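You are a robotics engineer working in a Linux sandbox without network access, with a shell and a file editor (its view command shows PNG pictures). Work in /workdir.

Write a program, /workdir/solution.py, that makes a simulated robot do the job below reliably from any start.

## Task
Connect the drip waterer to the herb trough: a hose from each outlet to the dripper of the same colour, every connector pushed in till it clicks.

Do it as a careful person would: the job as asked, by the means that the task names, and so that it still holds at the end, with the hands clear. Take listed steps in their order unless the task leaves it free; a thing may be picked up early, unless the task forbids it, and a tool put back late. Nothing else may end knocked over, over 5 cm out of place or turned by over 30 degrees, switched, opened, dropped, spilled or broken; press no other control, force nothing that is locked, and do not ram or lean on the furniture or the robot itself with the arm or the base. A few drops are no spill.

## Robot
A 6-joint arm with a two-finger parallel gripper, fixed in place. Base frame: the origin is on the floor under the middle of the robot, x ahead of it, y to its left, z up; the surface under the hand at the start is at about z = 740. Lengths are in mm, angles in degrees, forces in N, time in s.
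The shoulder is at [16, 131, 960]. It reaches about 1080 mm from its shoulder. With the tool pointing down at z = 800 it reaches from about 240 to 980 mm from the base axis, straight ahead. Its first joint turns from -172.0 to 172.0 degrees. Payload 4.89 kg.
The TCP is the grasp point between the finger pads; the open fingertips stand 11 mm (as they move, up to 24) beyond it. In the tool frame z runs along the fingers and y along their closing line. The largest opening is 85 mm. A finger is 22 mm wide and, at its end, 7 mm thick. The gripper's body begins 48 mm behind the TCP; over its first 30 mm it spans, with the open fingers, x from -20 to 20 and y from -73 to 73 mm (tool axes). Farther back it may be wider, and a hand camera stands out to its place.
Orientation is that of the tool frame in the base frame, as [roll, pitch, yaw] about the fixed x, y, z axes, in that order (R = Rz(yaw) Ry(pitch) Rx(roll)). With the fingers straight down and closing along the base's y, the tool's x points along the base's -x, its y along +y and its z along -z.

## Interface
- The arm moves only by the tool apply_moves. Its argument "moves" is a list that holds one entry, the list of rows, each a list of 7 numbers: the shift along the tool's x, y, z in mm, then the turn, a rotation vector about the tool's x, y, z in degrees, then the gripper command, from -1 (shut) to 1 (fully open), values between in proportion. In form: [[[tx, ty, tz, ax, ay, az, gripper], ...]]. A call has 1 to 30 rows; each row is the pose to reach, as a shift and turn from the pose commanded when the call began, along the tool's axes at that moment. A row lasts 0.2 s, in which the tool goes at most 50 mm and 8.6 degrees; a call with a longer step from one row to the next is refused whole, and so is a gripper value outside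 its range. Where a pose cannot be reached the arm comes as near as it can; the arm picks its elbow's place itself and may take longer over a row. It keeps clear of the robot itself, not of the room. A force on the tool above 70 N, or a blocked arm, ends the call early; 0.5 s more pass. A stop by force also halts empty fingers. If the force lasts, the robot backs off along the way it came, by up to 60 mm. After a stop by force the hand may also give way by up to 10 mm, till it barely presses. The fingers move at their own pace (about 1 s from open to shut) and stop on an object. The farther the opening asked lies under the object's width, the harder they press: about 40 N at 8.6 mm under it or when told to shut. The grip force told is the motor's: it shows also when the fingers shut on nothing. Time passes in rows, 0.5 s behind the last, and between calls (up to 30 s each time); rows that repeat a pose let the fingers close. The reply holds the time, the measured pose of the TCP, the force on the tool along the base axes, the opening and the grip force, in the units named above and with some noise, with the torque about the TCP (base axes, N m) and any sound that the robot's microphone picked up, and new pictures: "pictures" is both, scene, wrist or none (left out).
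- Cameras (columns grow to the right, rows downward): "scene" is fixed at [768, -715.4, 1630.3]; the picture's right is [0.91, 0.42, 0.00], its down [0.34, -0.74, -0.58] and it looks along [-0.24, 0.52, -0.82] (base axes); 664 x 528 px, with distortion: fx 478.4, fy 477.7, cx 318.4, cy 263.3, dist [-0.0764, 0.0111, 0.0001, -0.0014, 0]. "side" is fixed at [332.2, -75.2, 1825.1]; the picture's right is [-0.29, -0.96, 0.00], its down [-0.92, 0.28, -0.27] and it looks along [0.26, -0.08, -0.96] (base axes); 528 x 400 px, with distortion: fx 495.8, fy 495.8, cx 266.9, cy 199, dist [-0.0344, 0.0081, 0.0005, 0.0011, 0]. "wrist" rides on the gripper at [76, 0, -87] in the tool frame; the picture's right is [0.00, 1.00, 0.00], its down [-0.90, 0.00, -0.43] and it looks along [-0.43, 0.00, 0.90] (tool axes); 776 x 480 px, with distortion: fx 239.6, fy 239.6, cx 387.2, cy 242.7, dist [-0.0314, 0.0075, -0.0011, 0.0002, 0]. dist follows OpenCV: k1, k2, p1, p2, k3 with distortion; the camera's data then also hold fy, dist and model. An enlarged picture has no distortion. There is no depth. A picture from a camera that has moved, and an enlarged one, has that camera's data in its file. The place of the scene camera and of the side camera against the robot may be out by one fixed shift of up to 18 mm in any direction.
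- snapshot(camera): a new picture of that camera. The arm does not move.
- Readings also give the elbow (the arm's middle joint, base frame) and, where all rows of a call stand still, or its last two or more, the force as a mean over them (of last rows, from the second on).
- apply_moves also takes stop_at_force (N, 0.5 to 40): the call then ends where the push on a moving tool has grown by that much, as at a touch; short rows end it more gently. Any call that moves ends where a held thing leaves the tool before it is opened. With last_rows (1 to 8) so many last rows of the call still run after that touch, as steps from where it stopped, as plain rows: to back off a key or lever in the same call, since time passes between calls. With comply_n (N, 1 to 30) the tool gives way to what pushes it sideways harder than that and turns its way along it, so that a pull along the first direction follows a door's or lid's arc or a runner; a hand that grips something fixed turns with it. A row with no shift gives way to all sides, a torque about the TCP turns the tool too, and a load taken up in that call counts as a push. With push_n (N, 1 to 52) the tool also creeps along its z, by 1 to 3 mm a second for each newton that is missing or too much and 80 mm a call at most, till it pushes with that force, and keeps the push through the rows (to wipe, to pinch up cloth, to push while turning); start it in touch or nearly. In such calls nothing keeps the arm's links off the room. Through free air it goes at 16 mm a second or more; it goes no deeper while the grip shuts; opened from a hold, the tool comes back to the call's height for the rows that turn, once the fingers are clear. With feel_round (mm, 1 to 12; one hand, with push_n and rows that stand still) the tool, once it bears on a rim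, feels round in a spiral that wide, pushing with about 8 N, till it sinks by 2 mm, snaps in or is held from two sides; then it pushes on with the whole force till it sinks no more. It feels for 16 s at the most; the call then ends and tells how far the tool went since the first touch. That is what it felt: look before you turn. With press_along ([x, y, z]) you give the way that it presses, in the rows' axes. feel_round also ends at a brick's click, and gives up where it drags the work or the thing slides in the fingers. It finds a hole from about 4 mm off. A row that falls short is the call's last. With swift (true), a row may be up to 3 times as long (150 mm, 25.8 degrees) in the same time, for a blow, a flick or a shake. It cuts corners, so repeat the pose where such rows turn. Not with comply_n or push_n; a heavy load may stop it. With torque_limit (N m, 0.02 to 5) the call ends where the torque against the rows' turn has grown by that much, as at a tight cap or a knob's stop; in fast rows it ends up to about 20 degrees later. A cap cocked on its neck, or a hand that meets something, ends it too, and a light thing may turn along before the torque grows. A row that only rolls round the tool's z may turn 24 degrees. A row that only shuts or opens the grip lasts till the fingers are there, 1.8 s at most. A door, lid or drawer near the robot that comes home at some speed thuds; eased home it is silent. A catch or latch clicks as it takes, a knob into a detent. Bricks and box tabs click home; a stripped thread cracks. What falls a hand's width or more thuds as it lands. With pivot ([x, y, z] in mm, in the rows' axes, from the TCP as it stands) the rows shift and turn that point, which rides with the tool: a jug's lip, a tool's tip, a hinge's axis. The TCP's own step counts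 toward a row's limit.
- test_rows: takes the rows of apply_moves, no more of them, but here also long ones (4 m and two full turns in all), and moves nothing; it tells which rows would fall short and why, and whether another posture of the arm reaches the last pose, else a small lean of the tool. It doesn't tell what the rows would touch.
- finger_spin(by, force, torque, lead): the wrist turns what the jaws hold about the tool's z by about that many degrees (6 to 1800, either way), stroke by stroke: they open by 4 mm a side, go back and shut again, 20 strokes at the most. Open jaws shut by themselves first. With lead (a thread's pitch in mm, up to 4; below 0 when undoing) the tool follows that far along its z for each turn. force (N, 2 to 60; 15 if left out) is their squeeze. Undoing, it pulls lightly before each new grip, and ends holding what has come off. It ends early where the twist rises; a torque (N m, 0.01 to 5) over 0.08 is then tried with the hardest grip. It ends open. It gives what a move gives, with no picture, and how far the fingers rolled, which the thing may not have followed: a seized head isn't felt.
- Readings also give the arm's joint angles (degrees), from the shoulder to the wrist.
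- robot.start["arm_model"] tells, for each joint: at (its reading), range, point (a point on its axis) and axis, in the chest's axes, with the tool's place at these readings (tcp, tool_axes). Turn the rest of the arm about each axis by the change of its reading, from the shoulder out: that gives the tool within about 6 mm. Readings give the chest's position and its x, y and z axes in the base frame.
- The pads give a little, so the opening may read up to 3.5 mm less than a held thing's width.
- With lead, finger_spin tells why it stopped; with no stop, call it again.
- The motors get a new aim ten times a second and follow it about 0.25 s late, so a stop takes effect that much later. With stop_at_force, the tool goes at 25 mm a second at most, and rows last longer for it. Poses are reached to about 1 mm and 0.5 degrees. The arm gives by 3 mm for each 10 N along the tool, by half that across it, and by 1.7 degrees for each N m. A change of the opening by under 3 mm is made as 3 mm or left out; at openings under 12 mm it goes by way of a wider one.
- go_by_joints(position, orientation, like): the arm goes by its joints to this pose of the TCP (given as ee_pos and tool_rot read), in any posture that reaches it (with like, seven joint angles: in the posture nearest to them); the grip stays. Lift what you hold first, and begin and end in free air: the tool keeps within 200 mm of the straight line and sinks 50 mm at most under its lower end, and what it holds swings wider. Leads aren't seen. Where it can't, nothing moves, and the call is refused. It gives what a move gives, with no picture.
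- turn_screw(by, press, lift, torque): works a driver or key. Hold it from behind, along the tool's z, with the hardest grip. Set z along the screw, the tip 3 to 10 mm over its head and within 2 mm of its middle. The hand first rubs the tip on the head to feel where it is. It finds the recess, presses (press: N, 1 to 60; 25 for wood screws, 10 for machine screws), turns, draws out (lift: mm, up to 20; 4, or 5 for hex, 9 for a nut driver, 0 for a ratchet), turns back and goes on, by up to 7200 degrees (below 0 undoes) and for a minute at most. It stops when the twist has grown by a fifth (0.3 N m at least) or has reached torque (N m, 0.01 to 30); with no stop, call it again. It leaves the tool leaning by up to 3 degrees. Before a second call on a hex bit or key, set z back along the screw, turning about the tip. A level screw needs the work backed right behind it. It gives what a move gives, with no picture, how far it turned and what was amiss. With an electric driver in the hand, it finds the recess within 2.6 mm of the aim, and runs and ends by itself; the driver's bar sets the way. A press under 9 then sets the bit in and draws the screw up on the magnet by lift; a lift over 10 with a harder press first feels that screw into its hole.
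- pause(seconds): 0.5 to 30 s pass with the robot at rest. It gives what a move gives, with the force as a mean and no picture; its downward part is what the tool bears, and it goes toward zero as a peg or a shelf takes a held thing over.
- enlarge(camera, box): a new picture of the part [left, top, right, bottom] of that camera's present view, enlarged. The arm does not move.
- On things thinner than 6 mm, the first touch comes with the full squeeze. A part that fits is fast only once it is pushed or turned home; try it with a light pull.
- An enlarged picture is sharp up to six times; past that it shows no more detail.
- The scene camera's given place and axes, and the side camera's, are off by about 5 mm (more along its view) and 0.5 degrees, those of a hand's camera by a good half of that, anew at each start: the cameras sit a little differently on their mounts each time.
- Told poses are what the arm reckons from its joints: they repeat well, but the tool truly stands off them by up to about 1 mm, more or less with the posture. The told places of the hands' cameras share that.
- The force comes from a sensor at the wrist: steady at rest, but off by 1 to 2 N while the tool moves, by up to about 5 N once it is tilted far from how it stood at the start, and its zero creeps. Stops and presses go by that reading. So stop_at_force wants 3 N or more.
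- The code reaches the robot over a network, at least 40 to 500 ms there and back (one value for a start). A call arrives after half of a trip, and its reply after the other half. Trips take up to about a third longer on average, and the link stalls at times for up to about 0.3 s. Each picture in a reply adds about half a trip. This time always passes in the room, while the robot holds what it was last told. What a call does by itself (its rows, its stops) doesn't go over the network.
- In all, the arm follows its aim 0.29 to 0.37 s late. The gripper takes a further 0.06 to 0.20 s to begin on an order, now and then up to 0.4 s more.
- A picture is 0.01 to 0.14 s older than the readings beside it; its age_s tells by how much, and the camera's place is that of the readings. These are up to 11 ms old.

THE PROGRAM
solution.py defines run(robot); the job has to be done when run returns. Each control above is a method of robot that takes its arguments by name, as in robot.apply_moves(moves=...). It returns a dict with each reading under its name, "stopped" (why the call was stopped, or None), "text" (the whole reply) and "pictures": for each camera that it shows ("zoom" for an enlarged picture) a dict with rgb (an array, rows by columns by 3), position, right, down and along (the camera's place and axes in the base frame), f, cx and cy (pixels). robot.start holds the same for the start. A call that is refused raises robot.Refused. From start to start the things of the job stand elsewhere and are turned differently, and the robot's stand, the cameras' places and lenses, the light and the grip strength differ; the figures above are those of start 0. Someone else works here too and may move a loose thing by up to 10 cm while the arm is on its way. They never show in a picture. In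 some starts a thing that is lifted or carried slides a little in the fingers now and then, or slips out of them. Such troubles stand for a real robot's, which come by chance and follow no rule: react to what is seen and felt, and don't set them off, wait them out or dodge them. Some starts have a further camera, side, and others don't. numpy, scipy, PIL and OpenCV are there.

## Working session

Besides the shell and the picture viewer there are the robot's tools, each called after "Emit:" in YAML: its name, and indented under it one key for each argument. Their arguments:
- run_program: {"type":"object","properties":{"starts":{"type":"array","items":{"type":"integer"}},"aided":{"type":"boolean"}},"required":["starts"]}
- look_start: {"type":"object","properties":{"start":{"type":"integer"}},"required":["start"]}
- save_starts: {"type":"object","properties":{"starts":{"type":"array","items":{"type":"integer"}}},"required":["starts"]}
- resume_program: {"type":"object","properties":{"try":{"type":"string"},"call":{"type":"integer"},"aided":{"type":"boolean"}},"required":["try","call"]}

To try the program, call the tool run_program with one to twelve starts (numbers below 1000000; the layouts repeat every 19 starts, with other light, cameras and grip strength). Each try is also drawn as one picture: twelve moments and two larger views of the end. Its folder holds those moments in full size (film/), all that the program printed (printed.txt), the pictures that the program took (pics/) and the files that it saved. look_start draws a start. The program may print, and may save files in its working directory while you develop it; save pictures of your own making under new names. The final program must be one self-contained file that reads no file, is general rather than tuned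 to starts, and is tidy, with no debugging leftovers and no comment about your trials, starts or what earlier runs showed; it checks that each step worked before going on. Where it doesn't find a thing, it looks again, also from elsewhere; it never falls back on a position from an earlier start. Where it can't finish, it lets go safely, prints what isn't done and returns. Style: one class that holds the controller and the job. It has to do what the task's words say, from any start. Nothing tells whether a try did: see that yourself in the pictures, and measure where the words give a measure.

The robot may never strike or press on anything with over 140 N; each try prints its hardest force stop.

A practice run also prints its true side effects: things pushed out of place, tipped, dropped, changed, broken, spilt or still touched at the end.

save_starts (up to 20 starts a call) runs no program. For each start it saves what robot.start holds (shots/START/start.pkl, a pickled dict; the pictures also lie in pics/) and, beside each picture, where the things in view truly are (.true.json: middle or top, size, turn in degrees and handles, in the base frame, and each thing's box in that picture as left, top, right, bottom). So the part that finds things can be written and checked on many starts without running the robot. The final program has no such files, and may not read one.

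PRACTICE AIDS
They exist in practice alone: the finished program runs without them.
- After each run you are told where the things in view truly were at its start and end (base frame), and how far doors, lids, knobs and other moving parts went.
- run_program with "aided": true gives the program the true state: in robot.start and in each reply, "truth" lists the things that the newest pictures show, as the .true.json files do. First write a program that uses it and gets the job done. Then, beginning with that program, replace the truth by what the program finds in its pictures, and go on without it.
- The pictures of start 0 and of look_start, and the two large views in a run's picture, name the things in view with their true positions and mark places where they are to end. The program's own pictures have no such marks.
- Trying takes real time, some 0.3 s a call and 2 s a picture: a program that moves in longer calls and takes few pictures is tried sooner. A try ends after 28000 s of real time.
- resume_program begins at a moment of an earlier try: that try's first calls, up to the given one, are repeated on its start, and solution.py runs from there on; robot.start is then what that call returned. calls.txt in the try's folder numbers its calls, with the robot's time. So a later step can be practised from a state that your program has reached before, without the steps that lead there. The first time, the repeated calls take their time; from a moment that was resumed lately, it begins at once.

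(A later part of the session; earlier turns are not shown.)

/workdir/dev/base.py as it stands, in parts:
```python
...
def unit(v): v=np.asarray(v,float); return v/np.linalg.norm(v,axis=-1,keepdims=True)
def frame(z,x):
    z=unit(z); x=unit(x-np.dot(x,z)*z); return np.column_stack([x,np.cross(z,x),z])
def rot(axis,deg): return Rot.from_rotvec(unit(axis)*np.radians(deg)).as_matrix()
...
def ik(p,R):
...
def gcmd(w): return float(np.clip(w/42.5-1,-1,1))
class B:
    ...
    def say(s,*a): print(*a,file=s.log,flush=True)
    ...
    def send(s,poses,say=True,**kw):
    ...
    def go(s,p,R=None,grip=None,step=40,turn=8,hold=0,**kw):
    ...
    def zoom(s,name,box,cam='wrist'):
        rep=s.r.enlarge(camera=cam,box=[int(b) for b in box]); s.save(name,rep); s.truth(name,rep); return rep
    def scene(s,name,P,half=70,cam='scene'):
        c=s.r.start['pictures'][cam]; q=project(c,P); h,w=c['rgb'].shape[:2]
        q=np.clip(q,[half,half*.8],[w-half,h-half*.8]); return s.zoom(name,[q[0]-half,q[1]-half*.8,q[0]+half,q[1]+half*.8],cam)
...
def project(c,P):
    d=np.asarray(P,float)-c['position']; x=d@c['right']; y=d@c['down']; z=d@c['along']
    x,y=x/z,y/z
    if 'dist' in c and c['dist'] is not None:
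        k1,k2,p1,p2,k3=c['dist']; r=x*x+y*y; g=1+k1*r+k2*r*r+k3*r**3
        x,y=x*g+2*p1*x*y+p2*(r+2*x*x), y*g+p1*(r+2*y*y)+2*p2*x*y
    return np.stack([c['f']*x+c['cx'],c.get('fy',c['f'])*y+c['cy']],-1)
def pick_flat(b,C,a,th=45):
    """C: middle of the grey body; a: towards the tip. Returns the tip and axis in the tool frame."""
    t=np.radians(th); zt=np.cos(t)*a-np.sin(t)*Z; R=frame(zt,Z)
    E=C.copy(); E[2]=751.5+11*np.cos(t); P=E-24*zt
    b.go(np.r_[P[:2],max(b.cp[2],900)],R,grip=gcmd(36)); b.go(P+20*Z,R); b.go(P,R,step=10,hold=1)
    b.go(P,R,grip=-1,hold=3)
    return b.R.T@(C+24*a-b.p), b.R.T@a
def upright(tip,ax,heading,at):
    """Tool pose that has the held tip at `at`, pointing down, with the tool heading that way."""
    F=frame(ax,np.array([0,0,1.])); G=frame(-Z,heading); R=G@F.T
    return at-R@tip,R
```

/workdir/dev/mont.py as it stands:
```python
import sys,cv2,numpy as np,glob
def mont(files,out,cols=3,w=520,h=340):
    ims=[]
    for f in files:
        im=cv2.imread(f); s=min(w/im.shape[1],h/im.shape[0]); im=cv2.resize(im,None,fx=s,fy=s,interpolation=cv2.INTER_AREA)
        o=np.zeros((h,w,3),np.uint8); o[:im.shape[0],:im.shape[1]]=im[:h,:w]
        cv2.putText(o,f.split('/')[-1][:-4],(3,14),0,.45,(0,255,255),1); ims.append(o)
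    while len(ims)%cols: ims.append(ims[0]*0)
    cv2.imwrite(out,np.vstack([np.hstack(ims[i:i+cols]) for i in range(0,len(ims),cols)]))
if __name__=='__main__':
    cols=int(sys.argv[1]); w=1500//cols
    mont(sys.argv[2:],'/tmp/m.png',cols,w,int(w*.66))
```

View /tmp/m.png

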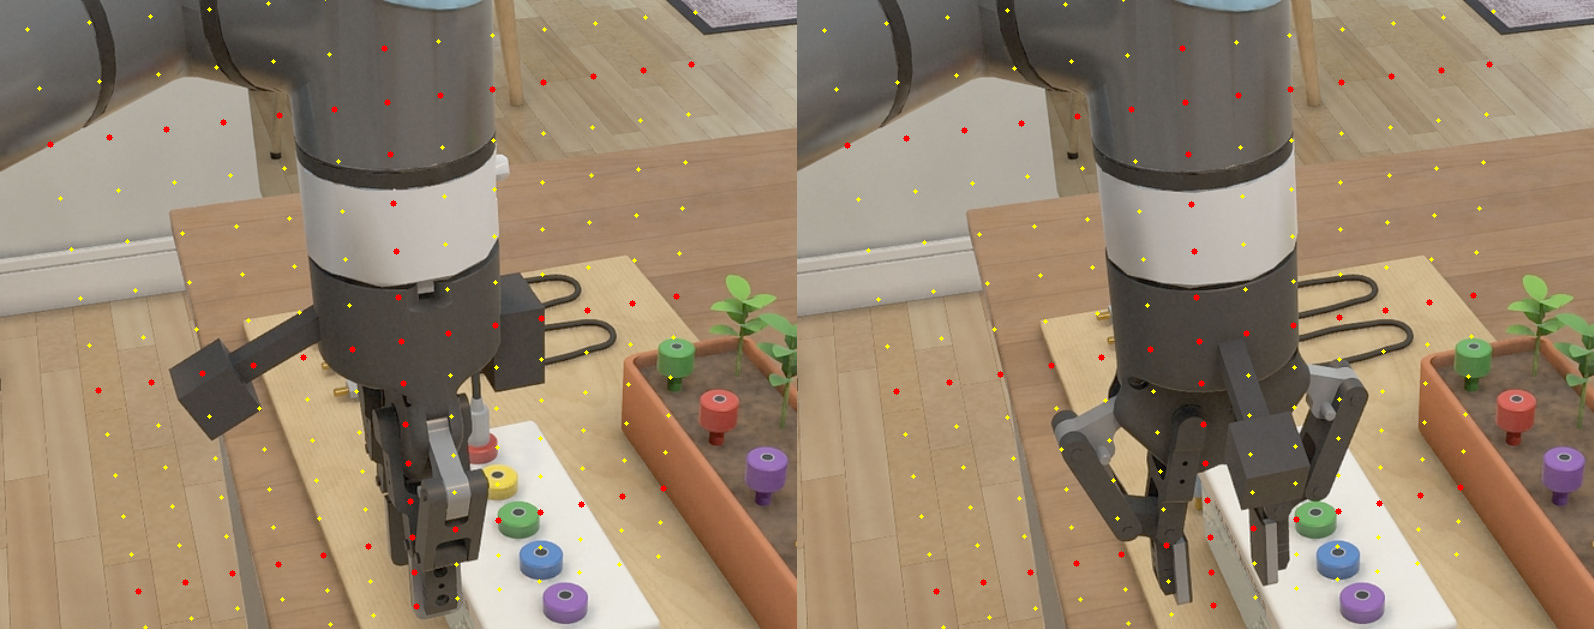

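```bash
cd /workdir; which gcc g++ cc clang; python3 -c "import numba" ; python3 -c "import mujoco"; python3 -c "import torch"; python3 -c "import sklearn";python3 -c "import matplotlib"; cat > dev/e4.py <<'EOF'
def run(robot):
    b=B(robot)
    W=np.array([539,-41,750.]); a=np.radians(2.4); u=np.array([np.cos(a),np.sin(a),0]); v=np.cross(Z,u)
    b.say('plant probe')
    R0=frame(-Z,-u); P=W+207*u+140*v
    b.go(P+190*Z,R0,grip=-1); b.go(P+110*Z,R0,step=4,stop_at_force=3); b.scene('plant',P+120*Z,50); b.go(P+190*Z,R0)
    tip,ax=pick_flat(b,np.array([499,203,757.])+2.5*u,-u,40)
    b.go(b.cp+230*Z,step=30)
    S=W+80*v+84*Z; h=-v*np.cos(.3)-u*np.sin(.3)
    b.go(*upright(tip,ax,h,S+190*Z-30*u),step=25,turn=7,hold=5)
    b.scene('hang',S+80*Z,150)
    b.go(*upright(tip,ax,h,S+80*Z-30*u),step=20)
    b.go(*upright(tip,ax,h,S+3*Z),step=15,hold=1); b.scene('hover',S+50*Z,150)
    side=np.cross(Z,h)
    for off in (side*1.2,side*2,side*-2,h*2,h*-2,side*3):
        b.say('offset',off)
        b.go(*upright(tip,ax,h,S+2*Z+off),step=10,say=False)
        b.go(*upright(tip,ax,h,S-6*Z+off),step=2,hold=2)
        b.go(*upright(tip,ax,h,S+2*Z+off),step=4,say=False)
    b.say('feel round from 3 mm off, 8 deg pitch error')
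    p,R=upright(tip,ax,h,S+1*Z+h*3); R=rot(side,8)@R; p=S+1*Z+h*3-R@tip
    b.go(p,R,hold=1); b.zoom('z0',[387-65,220,387+65,300])
    b.send([(b.cp,b.cR)]*3,push_n=28,feel_round=4,press_along=list(map(float,b.cR.T@-Z)))
    b.zoom('z1',[387-65,220,387+65,300])
    for k in range(4): b.go(b.cp-2.5*Z,hold=2)
    b.zoom('z2',[387-65,220,387+65,300])
    b.go(b.p,b.R,hold=2)
    b.say('pull')
    for k in range(6): b.go(b.cp+1.5*Z,hold=2)
    b.zoom('z3',[387-65,220,387+65,300])
EOF
cat dev/base.py dev/e4.py > solution.py
```

```text
which: no gcc in (/usr/local/sbin:/usr/local/bin:/usr/sbin:/usr/bin:/sbin:/bin)
which: no g++ in (/usr/local/sbin:/usr/local/bin:/usr/sbin:/usr/bin:/sbin:/bin)
which: no cc in (/usr/local/sbin:/usr/local/bin:/usr/sbin:/usr/bin:/sbin:/bin)
which: no clang in (/usr/local/sbin:/usr/local/bin:/usr/sbin:/usr/bin:/sbin:/bin)
Traceback (most recent call last):
  File "<string>", line 1, in <module>
    import numba
ModuleNotFoundError: No module named 'numba'
Traceback (most recent call last):
  File "<string>", line 1, in <module>
    import torch
ModuleNotFoundError: No module named 'torch'
Traceback (most recent call last):
  File "<string>", line 1, in <module>
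    import sklearn
ModuleNotFoundError: No module named 'sklearn'
Traceback (most recent call last):
  File "<string>", line 1, in <module>
    import matplotlib
ModuleNotFoundError: No module named 'matplotlib'
```

Emit:
run_program:
  starts: [6]
  aided: true

```text
start 6: the program ran to its end; ended at 73 s after 49 calls; force stops 0; side effects: dw hose2 o is still touched; picture: runs/005_start6/film.png
truly, at the start (base frame, mm): drip hose middle [611.0, 348.0, 754.0]; hose connector middle [492.0, 362.0, 757.0], turned -87.0 degrees; hose connector middle [494.0, 322.0, 757.0], turned -88.0 degrees; drip hose middle [614.0, 268.0, 754.0]; hose connector middle [495.0, 282.0, 757.0], turned -87.0 degrees; hose connector middle [497.0, 242.0, 757.0], turned -88.0 degrees; drip hose middle [618.0, 188.0, 754.0]; hose connector middle [499.0, 203.0, 757.0], turned -87.0 degrees; hose connector middle [501.0, 163.0, 757.0], turned -88.0 degrees; drip hose middle [638.0, -277.0, 754.0]; hose connector middle [519.0, -262.0, 757.0], turned -87.0 degrees; hose connector middle [521.0, -302.0, 757.0], turned -88.0 degrees; drip hose middle [642.0, -367.0, 754.0]; hose connector middle [523.0, -352.0, 757.0], turned -87.0 degrees; hose connector middle [525.0, -392.0, 757.0], turned -88.0 degrees; drip waterer middle [539.0, -41.0, 792.0], turned -88.0 degrees
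truly, at the end (base frame, mm): drip hose middle [611.0, 348.0, 754.0]; hose connector middle [492.0, 362.0, 757.0], turned -87.0 degrees; hose connector middle [494.0, 322.0, 757.0], turned -88.0 degrees; drip hose middle [614.0, 268.0, 754.0]; hose connector middle [495.0, 282.0, 757.0], turned -87.0 degrees; hose connector middle [497.0, 242.0, 757.0], turned -88.0 degrees; drip hose middle [570.0, -55.0, 898.0]; hose connector middle [535.0, 37.0, 858.0], turned 165.0 degrees; hose connector middle [607.0, -26.0, 770.0], turned -169.0 degrees; drip hose middle [638.0, -277.0, 754.0]; hose connector middle [519.0, -262.0, 757.0], turned -87.0 degrees; hose connector middle [521.0, -302.0, 757.0], turned -88.0 degrees; drip hose middle [642.0, -367.0, 754.0]; hose connector middle [523.0, -352.0, 757.0], turned -87.0 degrees; hose connector middle [525.0, -392.0, 757.0], turned -88.0 degrees; drip waterer middle [539.0, -41.0, 792.0], turned -88.0 degrees
```

```bash
cd /workdir; R=$(ls -d runs/* | tail -1); cut -c1-260 $R/log.txt | sed 's/ q \[[^]]*\]//'; python3 dev/mont.py 4 $R/v_{plant,hang,hover,z0,z1,z2,z3}.png
```

```text
plant probe
t 2.3 p [740.  106.5 940.1] err [ 0.  -1.   0.1] [ 0.3 -0.1 -0.2] F [-0.7, -0.5, 0.1] w 0.0 25.3 []
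t 5.8 p [740.  107.6 890.1] err [ 0.   0.1 30.1] [ 0.2 -0.2 -0.2] F [-0.2, -0.7, 0.7] w 0.0 22.0 ["stopped in row 15: the force on the tool changed by as much as was asked; the commanded pose now lies on the row's line, a
t 7.0 p [739.6 107.5 940. ] err [-0.4 -0.   0. ] [-0.1  0.2  0.3] F [-0.5, -0.8, -0.5] w 0.0 25.3 []
t 9.1 p [519.5 203.3 940. ] err [-0.4 -0.6  0. ] [-0.4 -0.   0. ] F [-1.2, -0.3, -0.5] w 36.0 0.0 []
t 10.6 p [518.8 202.8 795.2] err [-1.1 -1.1 -0.2] [-0.4  0.3 -0. ] F [-1.7, -1.1, 0.0] w 36.0 0.1 []
t 11.9 p [518.9 202.8 775.3] err [-1.  -1.1 -0.1] [-0.4  0.2 -0. ] F [-1.3, -1.5, 0.3] w 36.0 0.0 []
t 13.9 p [518.9 202.8 775.4] err [-1.  -1.1  0. ] [-0.4  0.1 -0. ] F [-1.5, -1.4, 0.9] w 13.9 31.7 ['mean force: [-1.51, -1.38, 0.48]']
t 16.2 p [ 519.5  203.2 1005.2] err [-0.4 -0.7 -0.2] [-0.4  0.2  0.1] F [-1.9, -1.3, -0.2] w 13.9 32.3 []
t 22.1 p [ 509.7   55.7 1065.7] err [ 0.4 -0.   0.3] [-0.3  0.2  0.3] F [-1.2, -1.5, -0.4] w 13.9 31.8 ['mean force: [-1.36, -1.67, -0.44]']
    hang hose [[505.0, 39.0, 1065.0], [505.0, 39.0, 1065.0], [629.0, -67.0, 1017.0], [633.0, -51.0, 1039.0]] 1098.0
    hang conn [505.0, 38.0, 1046.0] yaw 167.0 tilt 1
    hang conn [593.0, -55.0, 826.0] yaw -42.0 tilt 8
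t 24.1 p [509.4  55.3 956.4] err [ 0.1 -0.4  1. ] [-0.3  0.1  0.3] F [-1.2, -1.5, 0.6] w 13.9 32.4 []
t 26.2 p [539.3  56.6 879.1] err [ 0.1 -0.4  0.7] [-0.3  0.1  0.3] F [-1.8, -1.9, -0.2] w 13.9 31.5 []
    hover hose [[535.0, 39.0, 879.0], [535.0, 39.0, 879.0], [574.0, -102.0, 953.0], [604.0, -97.0, 963.0]] 964.0
    hover conn [534.0, 39.0, 859.0] yaw 167.0 tilt 1
    hover conn [601.0, -33.0, 771.0] yaw -163.0 tilt 17
offset [ 1.2 -0.3  0. ]
t 29.0 p [540.8  56.2 872.5] err [ 0.4 -0.5  3.1] [-0.4  0.1  0.3] F [-1.5, -0.4, 5.6] w 13.9 31.8 ['mean force: [-1.63, -0.37, 5.48]']
offset [ 1.9 -0.5  0. ]
t 32.9 p [540.6  55.9 872.1] err [-0.6 -0.6  2.7] [-0.6  0.3  0.3] F [-2.5, -1.7, 5.9] w 13.9 31.7 ['mean force: [-2.73, -1.57, 6.08]']
offset [-1.9  0.5 -0. ]
t 36.7 p [537.5  57.2 874.8] err [ 0.2 -0.3  5.4] [-0.9  0.4  0.3] F [-4.0, -2.1, 13.6] w 13.9 31.4 ['mean force: [-4.36, -2.0, 13.55]']
offset [-0.5 -1.9 -0. ]
t 40.5 p [539.1  54.4 875.1] err [ 0.4 -0.7  5.7] [-1.   0.3  0.2] F [-4.9, -2.5, 14.2] w 13.9 31.8 ['mean force: [-5.12, -2.61, 14.13]']
offset [0.5 1.9 0. ]
t 44.3 p [540.2  58.2 874.9] err [ 0.4 -0.7  5.5] [-0.8  0.3  0.3] F [-4.5, -1.5, 13.7] w 13.9 30.9 ['mean force: [-4.66, -1.54, 13.47]']
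offset [ 2.9 -0.8  0. ]
t 48.1 p [542.2  55.8 874.9] err [ 0.1 -0.4  5.5] [-0.9  0.   0.3] F [-2.6, -2.8, 13.4] w 13.9 32.4 ['mean force: [-2.66, -2.54, 13.36]']
feel round from 3 mm off, 8 deg pitch error
t 50.5 p [537.1  47.5 879.3] err [ 0.1 -0.9  0.8] [-0.2  0.   0.3] F [-1.4, -1.2, -0.2] w 13.9 32.0 []
    z0 hose [[532.0, 30.0, 876.0], [532.0, 30.0, 876.0], [567.0, -122.0, 943.0], [593.0, -117.0, 951.0]] 951.0
    z0 conn [533.0, 33.0, 857.0] yaw 166.0 tilt 9
    z0 conn [605.0, -26.0, 771.0] yaw -169.0 tilt 24
t 58.3 p [539.2  52.2 870.2] err [ 2.2  3.8 -8.3] [-5.7  1.5 -0.1] F [-2.0, -0.8, 1.3] w 13.6 31.5 ['mean force: [-1.66, -0.51, 10.91]', 'the tool went since the first touch: [2.1, 4.3, -7.4]', 'stopped in row 3: it sank 
    z1 hose [[534.0, 34.0, 870.0], [534.0, 34.0, 870.0], [564.0, -117.0, 946.0], [590.0, -111.0, 953.0]] 954.0
    z1 conn [535.0, 36.0, 850.0] yaw 165.0 tilt 8
    z1 conn [606.0, -26.0, 770.0] yaw -169.0 tilt 24
t 59.7 p [539.1  52.1 870.3] err [-0.1 -0.1  2.6] [ 0.1 -0.   0. ] F [-3.6, -1.6, 6.5] w 13.6 31.5 ['mean force: [-3.41, -1.51, 6.56]']
t 61.0 p [539.2  52.2 870.2] err [0. 0. 5.] [-0.1  0.   0. ] F [-5.0, -1.8, 15.2] w 13.6 32.3 ['mean force: [-5.12, -1.6, 14.89]']
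t 62.3 p [539.3  52.4 870.1] err [0.1 0.2 7.4] [-0.3  0.1 -0.1] F [-6.1, -2.3, 20.3] w 13.9 31.8 ['mean force: [-6.18, -2.05, 20.55]']
t 63.5 p [539.7  52.4 869.3] err [0.5 0.2 9.1] [-0.6  0.1 -0. ] F [-7.1, -2.9, 27.1] w 13.9 31.4 ['mean force: [-6.99, -2.99, 27.1]']
    z2 hose [[535.0, 34.0, 869.0], [535.0, 34.0, 869.0], [565.0, -115.0, 947.0], [591.0, -110.0, 953.0]] 954.0
    z2 conn [535.0, 37.0, 850.0] yaw 165.0 tilt 8
    z2 conn [606.0, -26.0, 770.0] yaw -169.0 tilt 25
t 65.0 p [539.7  52.2 869.4] err [ 0.  -0.2  0.1] [ 0.3 -0.1 -0. ] F [-2.4, -2.1, 0.6] w 13.9 31.5 ['mean force: [-2.3, -2.28, 1.94]']
pull
t 66.2 p [539.6  52.1 869.6] err [-0.1 -0.3 -1.2] [ 0.5 -0.1 -0. ] F [-1.8, -1.2, -3.4] w 13.9 31.5 ['mean force: [-1.6, -1.33, -2.99]']
t 67.5 p [539.6  52.  871. ] err [-0.1 -0.4 -1.3] [ 0.6 -0.2 -0. ] F [-1.3, -0.6, -3.8] w 13.9 32.1 ['mean force: [-1.48, -0.97, -3.64]']
t 68.8 p [539.7  51.8 874.2] err [ 0.  -0.6  0.4] [ 0.5 -0.1 -0. ] F [-1.9, -3.1, 0.9] w 13.9 32.3 ['mean force: [-1.97, -2.17, 0.39]']
t 70.0 p [539.6  53.  875. ] err [-0.1  0.6 -0.3] [ 0.5 -0.1 -0. ] F [-1.1, -1.6, -0.7] w 13.9 32.0 ['mean force: [-1.04, -1.33, -0.64]']
t 71.3 p [539.9  52.9 876.7] err [ 0.2  0.5 -0.1] [ 0.5 -0.2  0.1] F [-1.3, -1.4, -1.0] w 13.9 32.4 ['mean force: [-1.14, -1.5, -0.89]']
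t 72.6 p [540.   52.6 877.8] err [ 0.3  0.2 -0.5] [ 0.5 -0.1 -0. ] F [-1.8, -1.7, -0.9] w 13.9 31.5 ['mean force: [-1.74, -1.52, -0.9]']
    z3 hose [[535.0, 35.0, 878.0], [535.0, 35.0, 878.0], [566.0, -119.0, 944.0], [592.0, -114.0, 952.0]] 952.0
    z3 conn [535.0, 37.0, 858.0] yaw 165.0 tilt 8
    z3 conn [607.0, -26.0, 770.0] yaw -169.0 tilt 25
```

View /tmp/m.png

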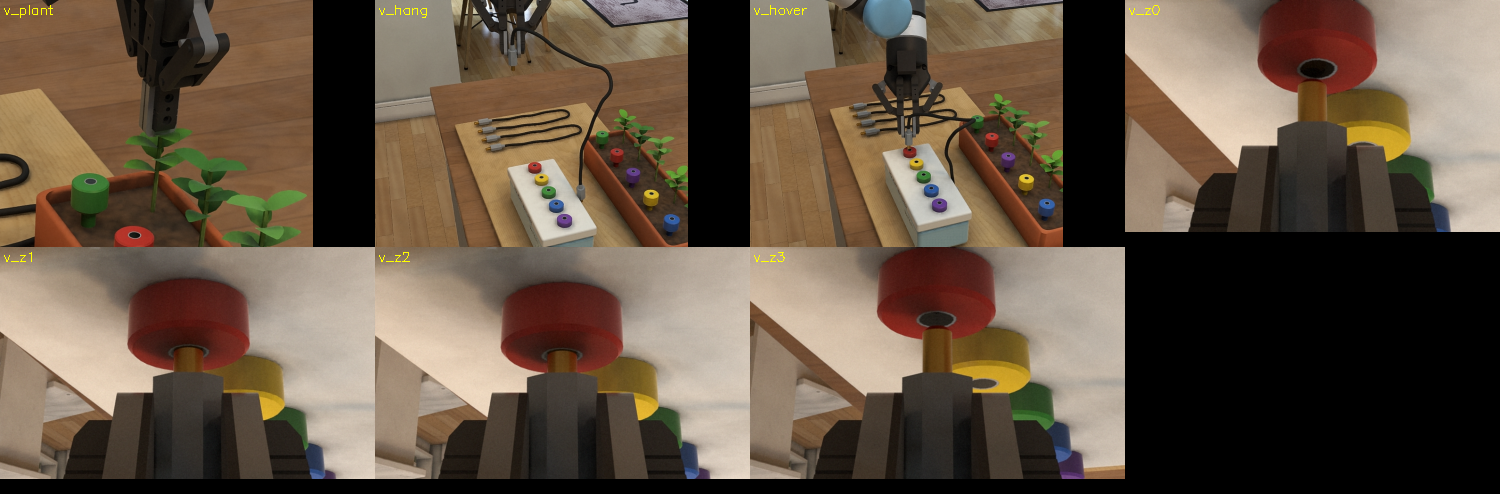

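```bash
cd /workdir; cat > dev/t3.py <<'EOF'
exec(open('dev/base.py').read())
from scipy import ndimage as ndi
import itertools
L=pickle.load(open('dev/layouts.pkl','rb'))
def top_view(c,z,mid,half,mm):
    g=np.arange(-half,half+mm/2,mm); P=np.stack([*np.meshgrid(mid[0]+g,mid[1]+g,indexing='ij'),np.full((len(g),)*2,z)],-1)
    d=P-c['position']; dep=d@c['along']; ok=(dep>0.45*np.linalg.norm(d,axis=-1))
    q=project(c,P).astype(np.float32); q[~ok]=-10
    return cv2.remap(c['rgb'].astype(np.float32),q[...,0],q[...,1],cv2.INTER_LINEAR),P
def ring(im,a,b,mm):
    n=int(b/mm)+1; r=np.hypot(*np.mgrid[-n:n+1,-n:n+1])*mm; k=((r>=a)&(r<=b)).astype(np.float32); return cv2.filter2D(im,-1,k/k.sum())
for s in range(19):
    d=pickle.load(open(f'shots/{s}/start.pkl','rb')); res=[]
    for k,c in d['pictures'].items():
        im,P=top_view(c,835,[100,0],900,2.5)
        sat=(im.max(-1)-im.min(-1))/(im.max(-1)+15)
        sc=ring(sat,0,11,2.5)-ring(sat,17,24,2.5)
        pk=np.argwhere((sc==ndi.maximum_filter(sc,9))&(sc>.1)); pk=pk[np.argsort(-sc[tuple(pk.T)])][:80]
        pts=P[tuple(pk.T)]; w=sc[tuple(pk.T)]; col=ring(im,0,9,2.5)[tuple(pk.T)]; col=col/col.sum(1,keepdims=True)
        best=(0,None)
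        for i,j in itertools.combinations(range(len(pts)),2):
            if not 110<np.linalg.norm(pts[i]-pts[j])<220: continue
            want=np.linspace(pts[i],pts[j],5); D=np.linalg.norm(want[:,None]-pts[None],axis=-1); m=D.argmin(1); ok=D.min(1)<7
            if ok.sum()<4: continue
            cc=col[m[ok]]; spread=np.linalg.norm(cc-cc.mean(0),axis=1).mean()
            v=w[m[ok]].sum()*spread
            if v>best[0]: best=(v,want[2],ok.sum())
        res.append(f"{k} {best[0]:.2f} "+(f"{(best[1]-L[s][0])[:2]} {best[2]}" if best[1] is not None else ''))
    print(s,' | '.join(res))
EOF
time python3 dev/t3.py
```

```text
0 scene 0.21 [-11.7  -2.5] 5 | wrist 0.01 [-204.2  682.5] 4 | side 0.42 [-11.7   1.3] 5
1 scene 0.35 [  7.8 -11.9] 5 | wrist 0.40 [-3.4 -4.4] 5 | side 0.24 [0.3 4.3] 4
2 scene 0.54 [ 9.7 -5.9] 5 | wrist 0.42 [4.7 2.9] 5 | side 0.52 [ 0.9 -3.4] 5
3 scene 0.57 [13.6 -3.6] 5 | wrist 0.54 [-0.2 -3.6] 5 | side 0.49 [2.3 0.2] 5
4 scene 0.46 [ 9.2 31.6] 5 | wrist 0.02 [191.7 566.6] 4 | side 0.31 [ 2.9 -0.9] 5
5 scene 0.48 [  4.1 -49. ] 5 | wrist 0.10 [114.1 -32.8] 4 | side 0.50 [ 0.3 -2.8] 5
6 scene 0.52 [ -0.4 -10.4] 5 | wrist 0.28 [-0.4  5.8] 5 | side 0.42 [ 4.6 -0.4] 5
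7 scene 0.56 [13.9 15.6] 5 | wrist 0.07 [10.1 -0.6] 5 | side 0.52 [-8.6  5.6] 5
8 scene 0.43 [ 16.1 -14.1] 5 | wrist 0.48 [ -2.7 -12.9] 5 | side 0.37 [ 8.6 -4.1] 5
9 scene 0.41 [-32.4 -13.8] 5 | wrist 0.38 [2.6 6.2] 5 | side 0.46 [1.3 2.4] 5
10 scene 0.57 [7.7 8.5] 5 | wrist 0.38 [-1.1 11. ] 5 | side 0.49 [-2.3 -6.5] 5
11 scene 0.46 [-0.5  4.3] 5 | wrist 0.39 [-11.8  -7. ] 5 | side 0.02 [-330.5  211.8] 4
12 scene 0.52 [-14.5  17.6] 5 | wrist 0.47 [-2.  -1.2] 5 | side 0.43 [6.7 0.1] 5
13 scene 0.53 [ 9.8 19.5] 5 | wrist 0.01 [-394.   328.3] 5 | side 0.41 [1.  8.3] 5
14 scene 0.52 [5.9 5.1] 5 | wrist 0.49 [-4.1  0.1] 5 | side 0.48 [-2.9 -6.1] 5
15 scene 0.50 [ 8.6 18.3] 5 | wrist 0.51 [-2.6 -3. ] 5 | side 0.45 [-3.9 -1.7] 5
16 scene 0.49 [-27.8 -14.8] 5 | wrist 0.52 [-2.8  1.4] 5 | side 0.49 [-0.3 -9.8] 5
17 scene 0.42 [-11.3   3.5] 5 | wrist 0.40 [-2.5  2.2] 5 | side 0.41 [-2.5  4.7] 5
18 scene 0.55 [ 7.  -8.2] 5 | wrist 0.40 [-4.3  6.8] 5 | side 0.50 [-0.5  1.8] 5/workdir/dev/t3.py:8: RuntimeWarning: overflow encountered in cast
  q=project(c,P).astype(np.float32); q[~ok]=-10

real	0m15.041s
user	0m14.327s
sys	0m1.168s
```

```bash
cd /workdir; cat >> dev/base.py <<'EOF'
LOOK=unit([-.23,0,.97]); CAM=np.array([76,0,-87.])
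def reach(q): return q is not None and 10<q[2]<150 and -60<q[3]<205 and 15<q[4]<165 and abs(q[5])<170
def view_pose(target,direction,dist,side):
    """camera looks along direction; the camera stands out towards `side` of the tool if it can."""
    best=None
    for a in (0,20,-20,40,-40,60,-60,90,-90,120,-120,150,-150):
        R=frame(direction,rot(Z,a)@side)@frame(LOOK,np.array([1,0,0.])).T
        p=target-unit(direction)*dist-R@CAM
        if reach(ik(p,R)): return p,R
def box_of(c,pts,pad=4):
    q=project(c,pts); h,w=c['rgb'].shape[:2]; lo=np.maximum(q.min(0)-pad,0); hi=np.minimum(q.max(0)+pad,[w,h]); return [lo[0],lo[1],hi[0],hi[1]]
def wrist_cam(b):
    c=dict(b.r.start['pictures']['wrist']); R0=Rot.from_euler('xyz',b.r.start['tool_rot'],degrees=True).as_matrix(); M=b.R@R0.T
    c['position']=b.p+M@(c['position']-np.array(b.r.start['ee_pos']))
    for k in ('right','down','along'): c[k]=M@c[k]
    return c
def look(b,name,target,direction,dist,side,half):
    vp=view_pose(target,direction,dist,side)
    if vp is None: b.say('no view',name); return
    b.go(*vp,hold=1,step=48,turn=8.4,say=False)
    pts=target+np.array([[i,j,k] for i in(-1,1) for j in(-1,1) for k in(-1,1)])@np.asarray(half)
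    return b.zoom(name,box_of(wrist_cam(b),pts))
EOF
python3 - <<'EOF'
import pickle,numpy as np
L=pickle.load(open('/workdir/dev/layouts.pkl','rb'))
import json
D={}
for s in range(19):
    d=pickle.load(open(f'/workdir/shots/{s}/start.pkl','rb'))
    D[tuple(d['ee_pos'][:2])]=(L[s][0].round(1).tolist(),L[s][1].round(4).tolist())
open('/workdir/dev/lay.py','w').write('LAY='+repr(D)+'''
def layout(robot):
    k=min(LAY,key=lambda k:np.hypot(k[0]-robot.start['ee_pos'][0],k[1]-robot.start['ee_pos'][1])); W,u=map(np.array,LAY[k]); return W,u,np.cross(Z,u)
''')
EOF
cat > dev/e5.py <<'EOF'
def run(robot):
    b=B(robot); W,u,v=layout(robot)
    M=W+80*u+85*Z; half=[100*u,165*v,10*Z]
    look(b,'s0',M,-Z,330,-u,half)
    look(b,'s1',M,-Z-.6*v,330,rot(Z,-70)@-u,half)
    look(b,'s2',M,-Z+.6*u,330,-u,half)
    look(b,'s3',M,-Z+.6*v,330,rot(Z,70)@-u,half)
    C=W+300*v-20*u+7*Z
    look(b,'f0',C,-Z+.3*v,300,-u,[70*u,130*v,10*Z])
    look(b,'f1',C,-Z-.4*v+.2*u,300,-u,[70*u,130*v,10*Z])
    k=int(abs(W[0]))%3
    C=W+(204,244,204)[k]*v-27*u+7*Z
    tip,ax=pick_flat(b,C,-u,40)
    b.go(b.cp+40*Z,step=20); b.zoom('h0',[387-65,215,387+65,310])
    S=W+(40,80,0)[k]*v+84*Z; h=rot(Z,(60,60,80)[k])@u
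    b.go(*upright(tip,ax,h,S+45*Z-60*u+50*v),step=12,turn=5,hold=2)
    b.go(*upright(tip,ax,h,S+4*Z),step=10,hold=2); b.zoom('h1',[387-65,215,387+65,310])
    for off in (0*u,1.5*u,-1.5*u,1.5*v,-1.5*v):
        b.go(*upright(tip,ax,h,S+2*Z+off),step=10,say=False)
        b.go(*upright(tip,ax,h,S-6*Z+off),step=2,hold=2)
        if b.p[2]-b.cp[2]<4.2: break
    for i in range(6):
        b.go(b.cp-2.5*Z,hold=2)
        if 'snap' in b.rep['text'] or b.rep['ft_force'][2]>30: break
    b.go(b.p,b.R,hold=1); b.go(b.cp,grip=gcmd(30),hold=2); b.go(b.cp-b.cR[:,2]*90,step=15); b.go(b.cp+130*Z,grip=1)
    r=b.scene('after',S+50*Z,150)
    Bp=[t['centre'] for t in r['truth'] if t['name']=='hose connector' and 760<t['centre'][2]<835]
    Bp=np.array(Bp[0]) if Bp else S+120*v-60*Z
    b.say('B in board axes',np.array([(Bp-W)@u,(Bp-W)@v,Bp[2]]))
    half=[90*u,90*v,30*Z]
    look(b,'b0',Bp,-Z+.7*u,340,-u,half)
    look(b,'b1',Bp,-Z-.8*v+.2*u,340,-u,half)
    look(b,'b2',Bp,-Z+.5*v+.4*u,340,-u,half)
    look(b,'b3',Bp,-Z+1.2*u-.6*v,230,-u,[30*u,30*v,30*Z])
EOF
cat dev/base.py dev/lay.py dev/e5.py > solution.py
```

```text
(no output)
```

Emit:
run_program:
  starts: [1,3,10,14]
  aided: true

```text
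start 1: the program ran to its end; ended at 68 s after 40 calls; force stops 0; side effects: none; picture: runs/006_start1/film.png
truly, at the start (base frame, mm): drip hose middle [758.0, -203.0, 754.0]; hose connector middle [691.0, -104.0, 757.0], turned -136.0 degrees; hose connector middle [663.0, -131.0, 757.0], turned -136.0 degrees; drip hose middle [701.0, -258.0, 754.0]; hose connector middle [634.0, -159.0, 757.0], turned -136.0 degrees; hose connector middle [605.0, -187.0, 757.0], turned -136.0 degrees; drip hose middle [643.0, -314.0, 754.0]; hose connector middle [576.0, -214.0, 757.0], turned -136.0 degrees; hose connector middle [547.0, -242.0, 757.0], turned -136.0 degrees; drip hose middle [306.0, -634.0, 754.0]; hose connector middle [239.0, -535.0, 757.0], turned -136.0 degrees; hose connector middle [210.0, -562.0, 757.0], turned -136.0 degrees; drip hose middle [241.0, -696.0, 754.0]; hose connector middle [174.0, -597.0, 757.0], turned -136.0 degrees; hose connector middle [145.0, -624.0, 757.0], turned -136.0 degrees; drip waterer middle [418.0, -404.0, 792.0], turned -136.0 degrees
truly, at the end (base frame, mm): drip hose middle [758.0, -203.0, 754.0]; hose connector middle [691.0, -104.0, 757.0], turned -136.0 degrees; hose connector middle [663.0, -131.0, 757.0], turned -136.0 degrees; drip hose middle [701.0, -258.0, 754.0]; hose connector middle [634.0, -159.0, 757.0], turned -136.0 degrees; hose connector middle [605.0, -187.0, 757.0], turned -136.0 degrees; drip hose middle [529.0, -409.0, 894.0]; hose connector middle [477.0, -350.0, 845.0], turned -77.0 degrees; hose connector middle [527.0, -349.0, 768.0], turned -73.0 degrees; drip hose middle [306.0, -634.0, 754.0]; hose connector middle [239.0, -535.0, 757.0], turned -136.0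 degrees; hose connector middle [210.0, -562.0, 757.0], turned -136.0 degrees; drip hose middle [241.0, -696.0, 754.0]; hose connector middle [174.0, -597.0, 757.0], turned -136.0 degrees; hose connector middle [145.0, -624.0, 757.0], turned -136.0 degrees; drip waterer middle [418.0, -405.0, 792.0], turned -136.0 degrees

start 3: the program ran to its end; ended at 73 s after 46 calls; force stops 0; side effects: dw hose2 is still touched; picture: runs/006_start3/film.png
truly, at the start (base frame, mm): drip hose middle [800.0, -109.0, 754.0]; hose connector middle [727.0, -14.0, 757.0], turned -133.0 degrees; hose connector middle [700.0, -43.0, 757.0], turned -133.0 degrees; drip hose middle [745.0, -168.0, 754.0]; hose connector middle [673.0, -72.0, 757.0], turned -133.0 degrees; hose connector middle [645.0, -101.0, 757.0], turned -133.0 degrees; drip hose middle [690.0, -226.0, 754.0]; hose connector middle [618.0, -130.0, 757.0], turned -133.0 degrees; hose connector middle [590.0, -160.0, 757.0], turned -133.0 degrees; drip hose middle [372.0, -565.0, 754.0]; hose connector middle [299.0, -469.0, 757.0], turned -133.0 degrees; hose connector middle [272.0, -498.0, 757.0], turned -133.0 degrees; drip hose middle [310.0, -630.0, 754.0]; hose connector middle [238.0, -535.0, 757.0], turned -133.0 degrees; hose connector middle [210.0, -564.0, 757.0], turned -133.0 degrees; drip waterer middle [471.0, -329.0, 792.0], turned -133.0 degrees
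truly, at the end (base frame, mm): drip hose middle [800.0, -109.0, 754.0]; hose connector middle [727.0, -14.0, 757.0], turned -133.0 degrees; hose connector middle [700.0, -43.0, 757.0], turned -133.0 degrees; drip hose middle [745.0, -168.0, 754.0]; hose connector middle [673.0, -72.0, 757.0], turned -133.0 degrees; hose connector middle [645.0, -101.0, 757.0], turned -133.0 degrees; drip hose middle [526.0, -192.0, 859.0]; hose connector middle [460.0, -141.0, 711.0], turned -120.0 degrees; hose connector middle [499.0, -300.0, 845.0], turned -74.0 degrees; drip hose middle [372.0, -565.0, 754.0]; hose connector middle [299.0, -469.0, 757.0], turned -133.0 degrees; hose connector middle [272.0, -498.0, 757.0], turned -133.0 degrees; drip hose middle [310.0, -630.0, 754.0]; hose connector middle [238.0, -535.0, 757.0], turned -133.0 degrees; hose connector middle [210.0, -564.0, 757.0], turned -133.0 degrees; drip waterer middle [471.0, -329.0, 792.0], turned -133.0 degrees

start 10: the program ran to its end; ended at 55 s after 37 calls; force stops 0; side effects: dw hose2 is still touched; picture: runs/006_start10/film.png
truly, at the start (base frame, mm): drip hose middle [608.0, 222.0, 754.0]; hose connector middle [490.0, 239.0, 757.0], turned -89.0 degrees; hose connector middle [491.0, 199.0, 757.0], turned -89.0 degrees; drip hose middle [610.0, 142.0, 754.0]; hose connector middle [492.0, 159.0, 757.0], turned -89.0 degrees; hose connector middle [492.0, 119.0, 757.0], turned -89.0 degrees; drip hose middle [612.0, 62.0, 754.0]; hose connector middle [493.0, 79.0, 757.0], turned -89.0 degrees; hose connector middle [494.0, 39.0, 757.0], turned -89.0 degrees; drip hose middle [622.0, -403.0, 754.0]; hose connector middle [504.0, -386.0, 757.0], turned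 -89.0 degrees; hose connector middle [505.0, -426.0, 757.0], turned -89.0 degrees; drip hose middle [624.0, -493.0, 754.0]; hose connector middle [506.0, -476.0, 757.0], turned -89.0 degrees; hose connector middle [507.0, -516.0, 757.0], turned -89.0 degrees; drip waterer middle [528.0, -165.0, 792.0], turned -89.0 degrees
truly, at the end (base frame, mm): drip hose middle [608.0, 222.0, 754.0]; hose connector middle [490.0, 239.0, 757.0], turned -89.0 degrees; hose connector middle [491.0, 199.0, 757.0], turned -89.0 degrees; drip hose middle [610.0, 142.0, 754.0]; hose connector middle [492.0, 159.0, 757.0], turned -89.0 degrees; hose connector middle [492.0, 119.0, 757.0], turned -89.0 degrees; drip hose middle [449.0, -157.0, 900.0]; hose connector middle [428.0, -107.0, 762.0], turned 20.0 degrees; hose connector middle [528.0, -125.0, 845.0], turned -29.0 degrees; drip hose middle [622.0, -403.0, 754.0]; hose connector middle [504.0, -386.0, 757.0], turned -89.0 degrees; hose connector middle [505.0, -426.0, 757.0], turned -89.0 degrees; drip hose middle [624.0, -493.0, 754.0]; hose connector middle [506.0, -476.0, 757.0], turned -89.0 degrees; hose connector middle [507.0, -516.0, 757.0], turned -89.0 degrees; drip waterer middle [528.0, -165.0, 792.0], turned -89.0 degrees

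start 14: the program ran to its end; ended at 68 s after 40 calls; force stops 0; side effects: none; picture: runs/006_start14/film.png
truly, at the start (base frame, mm): drip hose middle [367.0, 609.0, 754.0]; hose connector middle [269.0, 539.0, 757.0], turned -45.0 degrees; hose connector middle [298.0, 511.0, 757.0], turned -45.0 degrees; drip hose middle [424.0, 553.0, 754.0]; hose connector middle [326.0, 483.0, 757.0], turned -45.0 degrees; hose connector middle [355.0, 455.0, 757.0], turned -45.0 degrees; drip hose middle [481.0, 497.0, 754.0]; hose connector middle [383.0, 427.0, 757.0], turned -45.0 degrees; hose connector middle [412.0, 399.0, 757.0], turned -45.0 degrees; drip hose middle [812.0, 171.0, 754.0]; hose connector middle [715.0, 101.0, 757.0], turned -45.0 degrees; hose connector middle [743.0, 73.0, 757.0], turned -45.0 degrees; drip hose middle [876.0, 108.0, 754.0]; hose connector middle [779.0, 37.0, 757.0], turned -45.0 degrees; hose connector middle [807.0, 9.0, 757.0], turned -45.0 degrees; drip waterer middle [579.0, 276.0, 792.0], turned -45.0 degrees
truly, at the end (base frame, mm): drip hose middle [367.0, 609.0, 754.0]; hose connector middle [269.0, 539.0, 757.0], turned -45.0 degrees; hose connector middle [298.0, 511.0, 757.0], turned -45.0 degrees; drip hose middle [424.0, 553.0, 754.0]; hose connector middle [326.0, 483.0, 757.0], turned -45.0 degrees; hose connector middle [355.0, 455.0, 757.0], turned -45.0 degrees; drip hose middle [579.0, 387.0, 895.0]; hose connector middle [522.0, 332.0, 845.0], turned 15.0 degrees; hose connector middle [519.0, 382.0, 768.0], turned 19.0 degrees; drip hose middle [812.0, 171.0, 754.0]; hose connector middle [715.0, 101.0, 757.0], turned -45.0 degrees; hose connector middle [743.0, 73.0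, 757.0], turned -45.0 degrees; drip hose middle [876.0, 108.0, 754.0]; hose connector middle [779.0, 37.0, 757.0], turned -45.0 degrees; hose connector middle [807.0, 9.0, 757.0], turned -45.0 degrees; drip waterer middle [579.0, 276.0, 792.0], turned -45.0 degrees
```

```bash
cd /workdir; for R in $(ls -d runs/* | tail -4); do echo $R; grep -E "no view|B in|after|snap|stopped" $R/log.txt | cut -c1-200; done; python3 dev/mont.py 4 $(for n in s0 s1 f0 h1 after b0 b1 b3; do for R in $(ls -d runs/* | tail -4); do ls $R/v_$n.png; done; done | head -16)
```

```text
runs/006_start1
t 47.6 p [ 458.2 -354.3  865.7] err [-0.  -0.4  4.5] [ 0.  -0.6 -0.1] F [0.6, 3.8, 11.4] w 14.1 29.4 q [-75.  16.   0. 129. 147.  50. -88.] ['mean force: [0.64, 3.47, 11.14]', 'heard: snap']
    after hose [[528.0, -360.0, 784.0], [476.0, -350.0, 864.0], [561.0, -475.0, 934.0], [561.0, -475.0, 934.0]] 957.0
    after conn [477.0, -350.0, 845.0] yaw -77.0 tilt 1
    after conn [526.0, -349.0, 768.0] yaw -73.0 tilt 37
B in board axes [ 34.2 116.1 768. ]
runs/006_start10
t 40.3 p [ 518.8 -141.4  865.8] err [-0.1 -0.6  2.8] [ 0.4 -0.3 -0.2] F [0.2, 1.5, 9.6] w 14.1 36.7 q [ -52.   13.    0.  125.  119.   53. -120.] ['mean force: [0.01, 1.67, 10.19]', 'heard: snap']
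    after hose [[444.0, -1.0, 964.0], [433.0, -43.0, 781.0], [528.0, -125.0, 864.0], [528.0, -125.0, 864.0]] 981.0
    after conn [429.0, -44.0, 762.0] yaw -45.0 tilt 9
    after conn [528.0, -125.0, 845.0] yaw -29.0 tilt 1
B in board axes [-96.9 122.9 762. ]
no view b3
runs/006_start14
t 47.8 p [526.7 313.8 864.2] err [ 0.5 -0.4  4.3] [ 0.5 -0.  -0.3] F [0.7, -0.3, 8.2] w 13.9 40.1 q [   3.   21.    0.  117.  128.   50. -106.] ['mean force: [0.46, -0.4, 9.1]', 'heard: snap']
    after hose [[522.0, 332.0, 864.0], [522.0, 332.0, 864.0], [643.0, 422.0, 936.0], [643.0, 422.0, 936.0]] 958.0
    after conn [522.0, 332.0, 845.0] yaw 15.0 tilt 1
    after conn [519.0, 382.0, 768.0] yaw 19.0 tilt 36
B in board axes [ 34.1 116.3 768. ]
runs/006_start3
t 53.7 p [ 481.5 -305.5  865. ] err [-0.4 -0.6  4.7] [ 0.  -0.6 -0.2] F [-2.4, 0.2, 12.2] w 14.0 35.1 q [-70.  15.   0. 132. 150.  49. -85.] ['mean force: [-2.15, 0.12, 11.91]', 'heard: snap']
    after hose [[534.0, -130.0, 907.0], [471.0, -143.0, 730.0], [500.0, -300.0, 864.0], [500.0, -300.0, 864.0]] 929.0
    after conn [466.0, -141.0, 711.0] yaw -102.0 tilt 15
    after conn [499.0, -300.0, 845.0] yaw -74.0 tilt 2
B in board axes [ -0. 160. 774.]ls: cannot access 'runs/006_start10/v_b3.png': No such file or directory
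```

View /tmp/m.png

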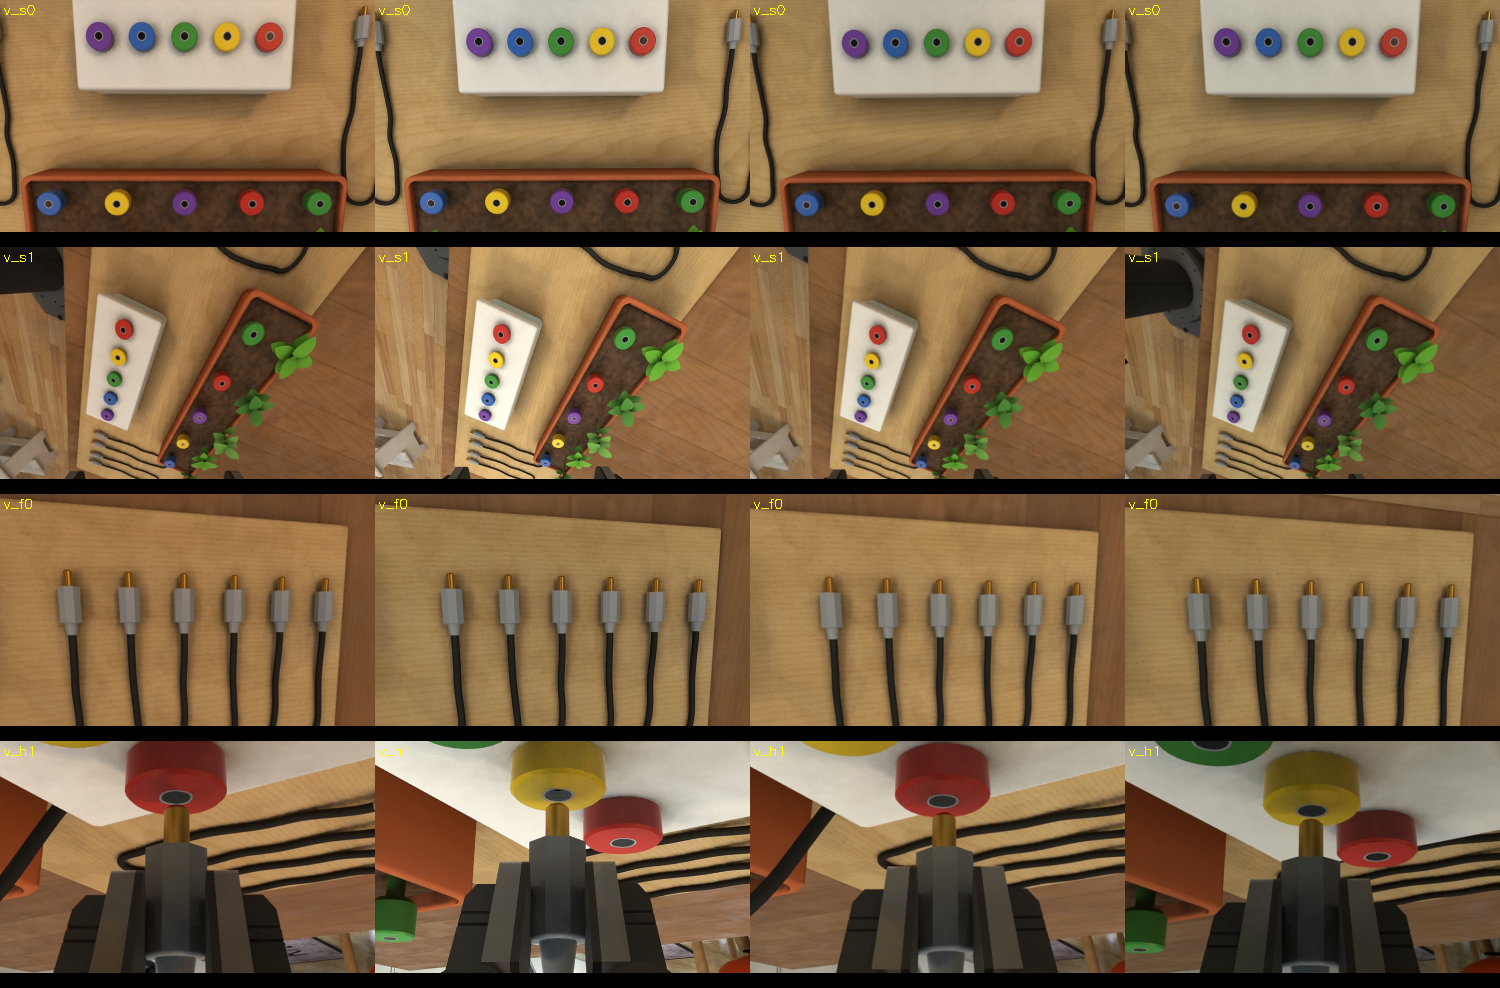

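```bash
cd /workdir; python3 dev/mont.py 4 $(for R in runs/006_start{1,14,10,3}; do for n in after b0 b1 b2; do ls $R/v_$n.png; done; done)
```

```text
(no output)
```

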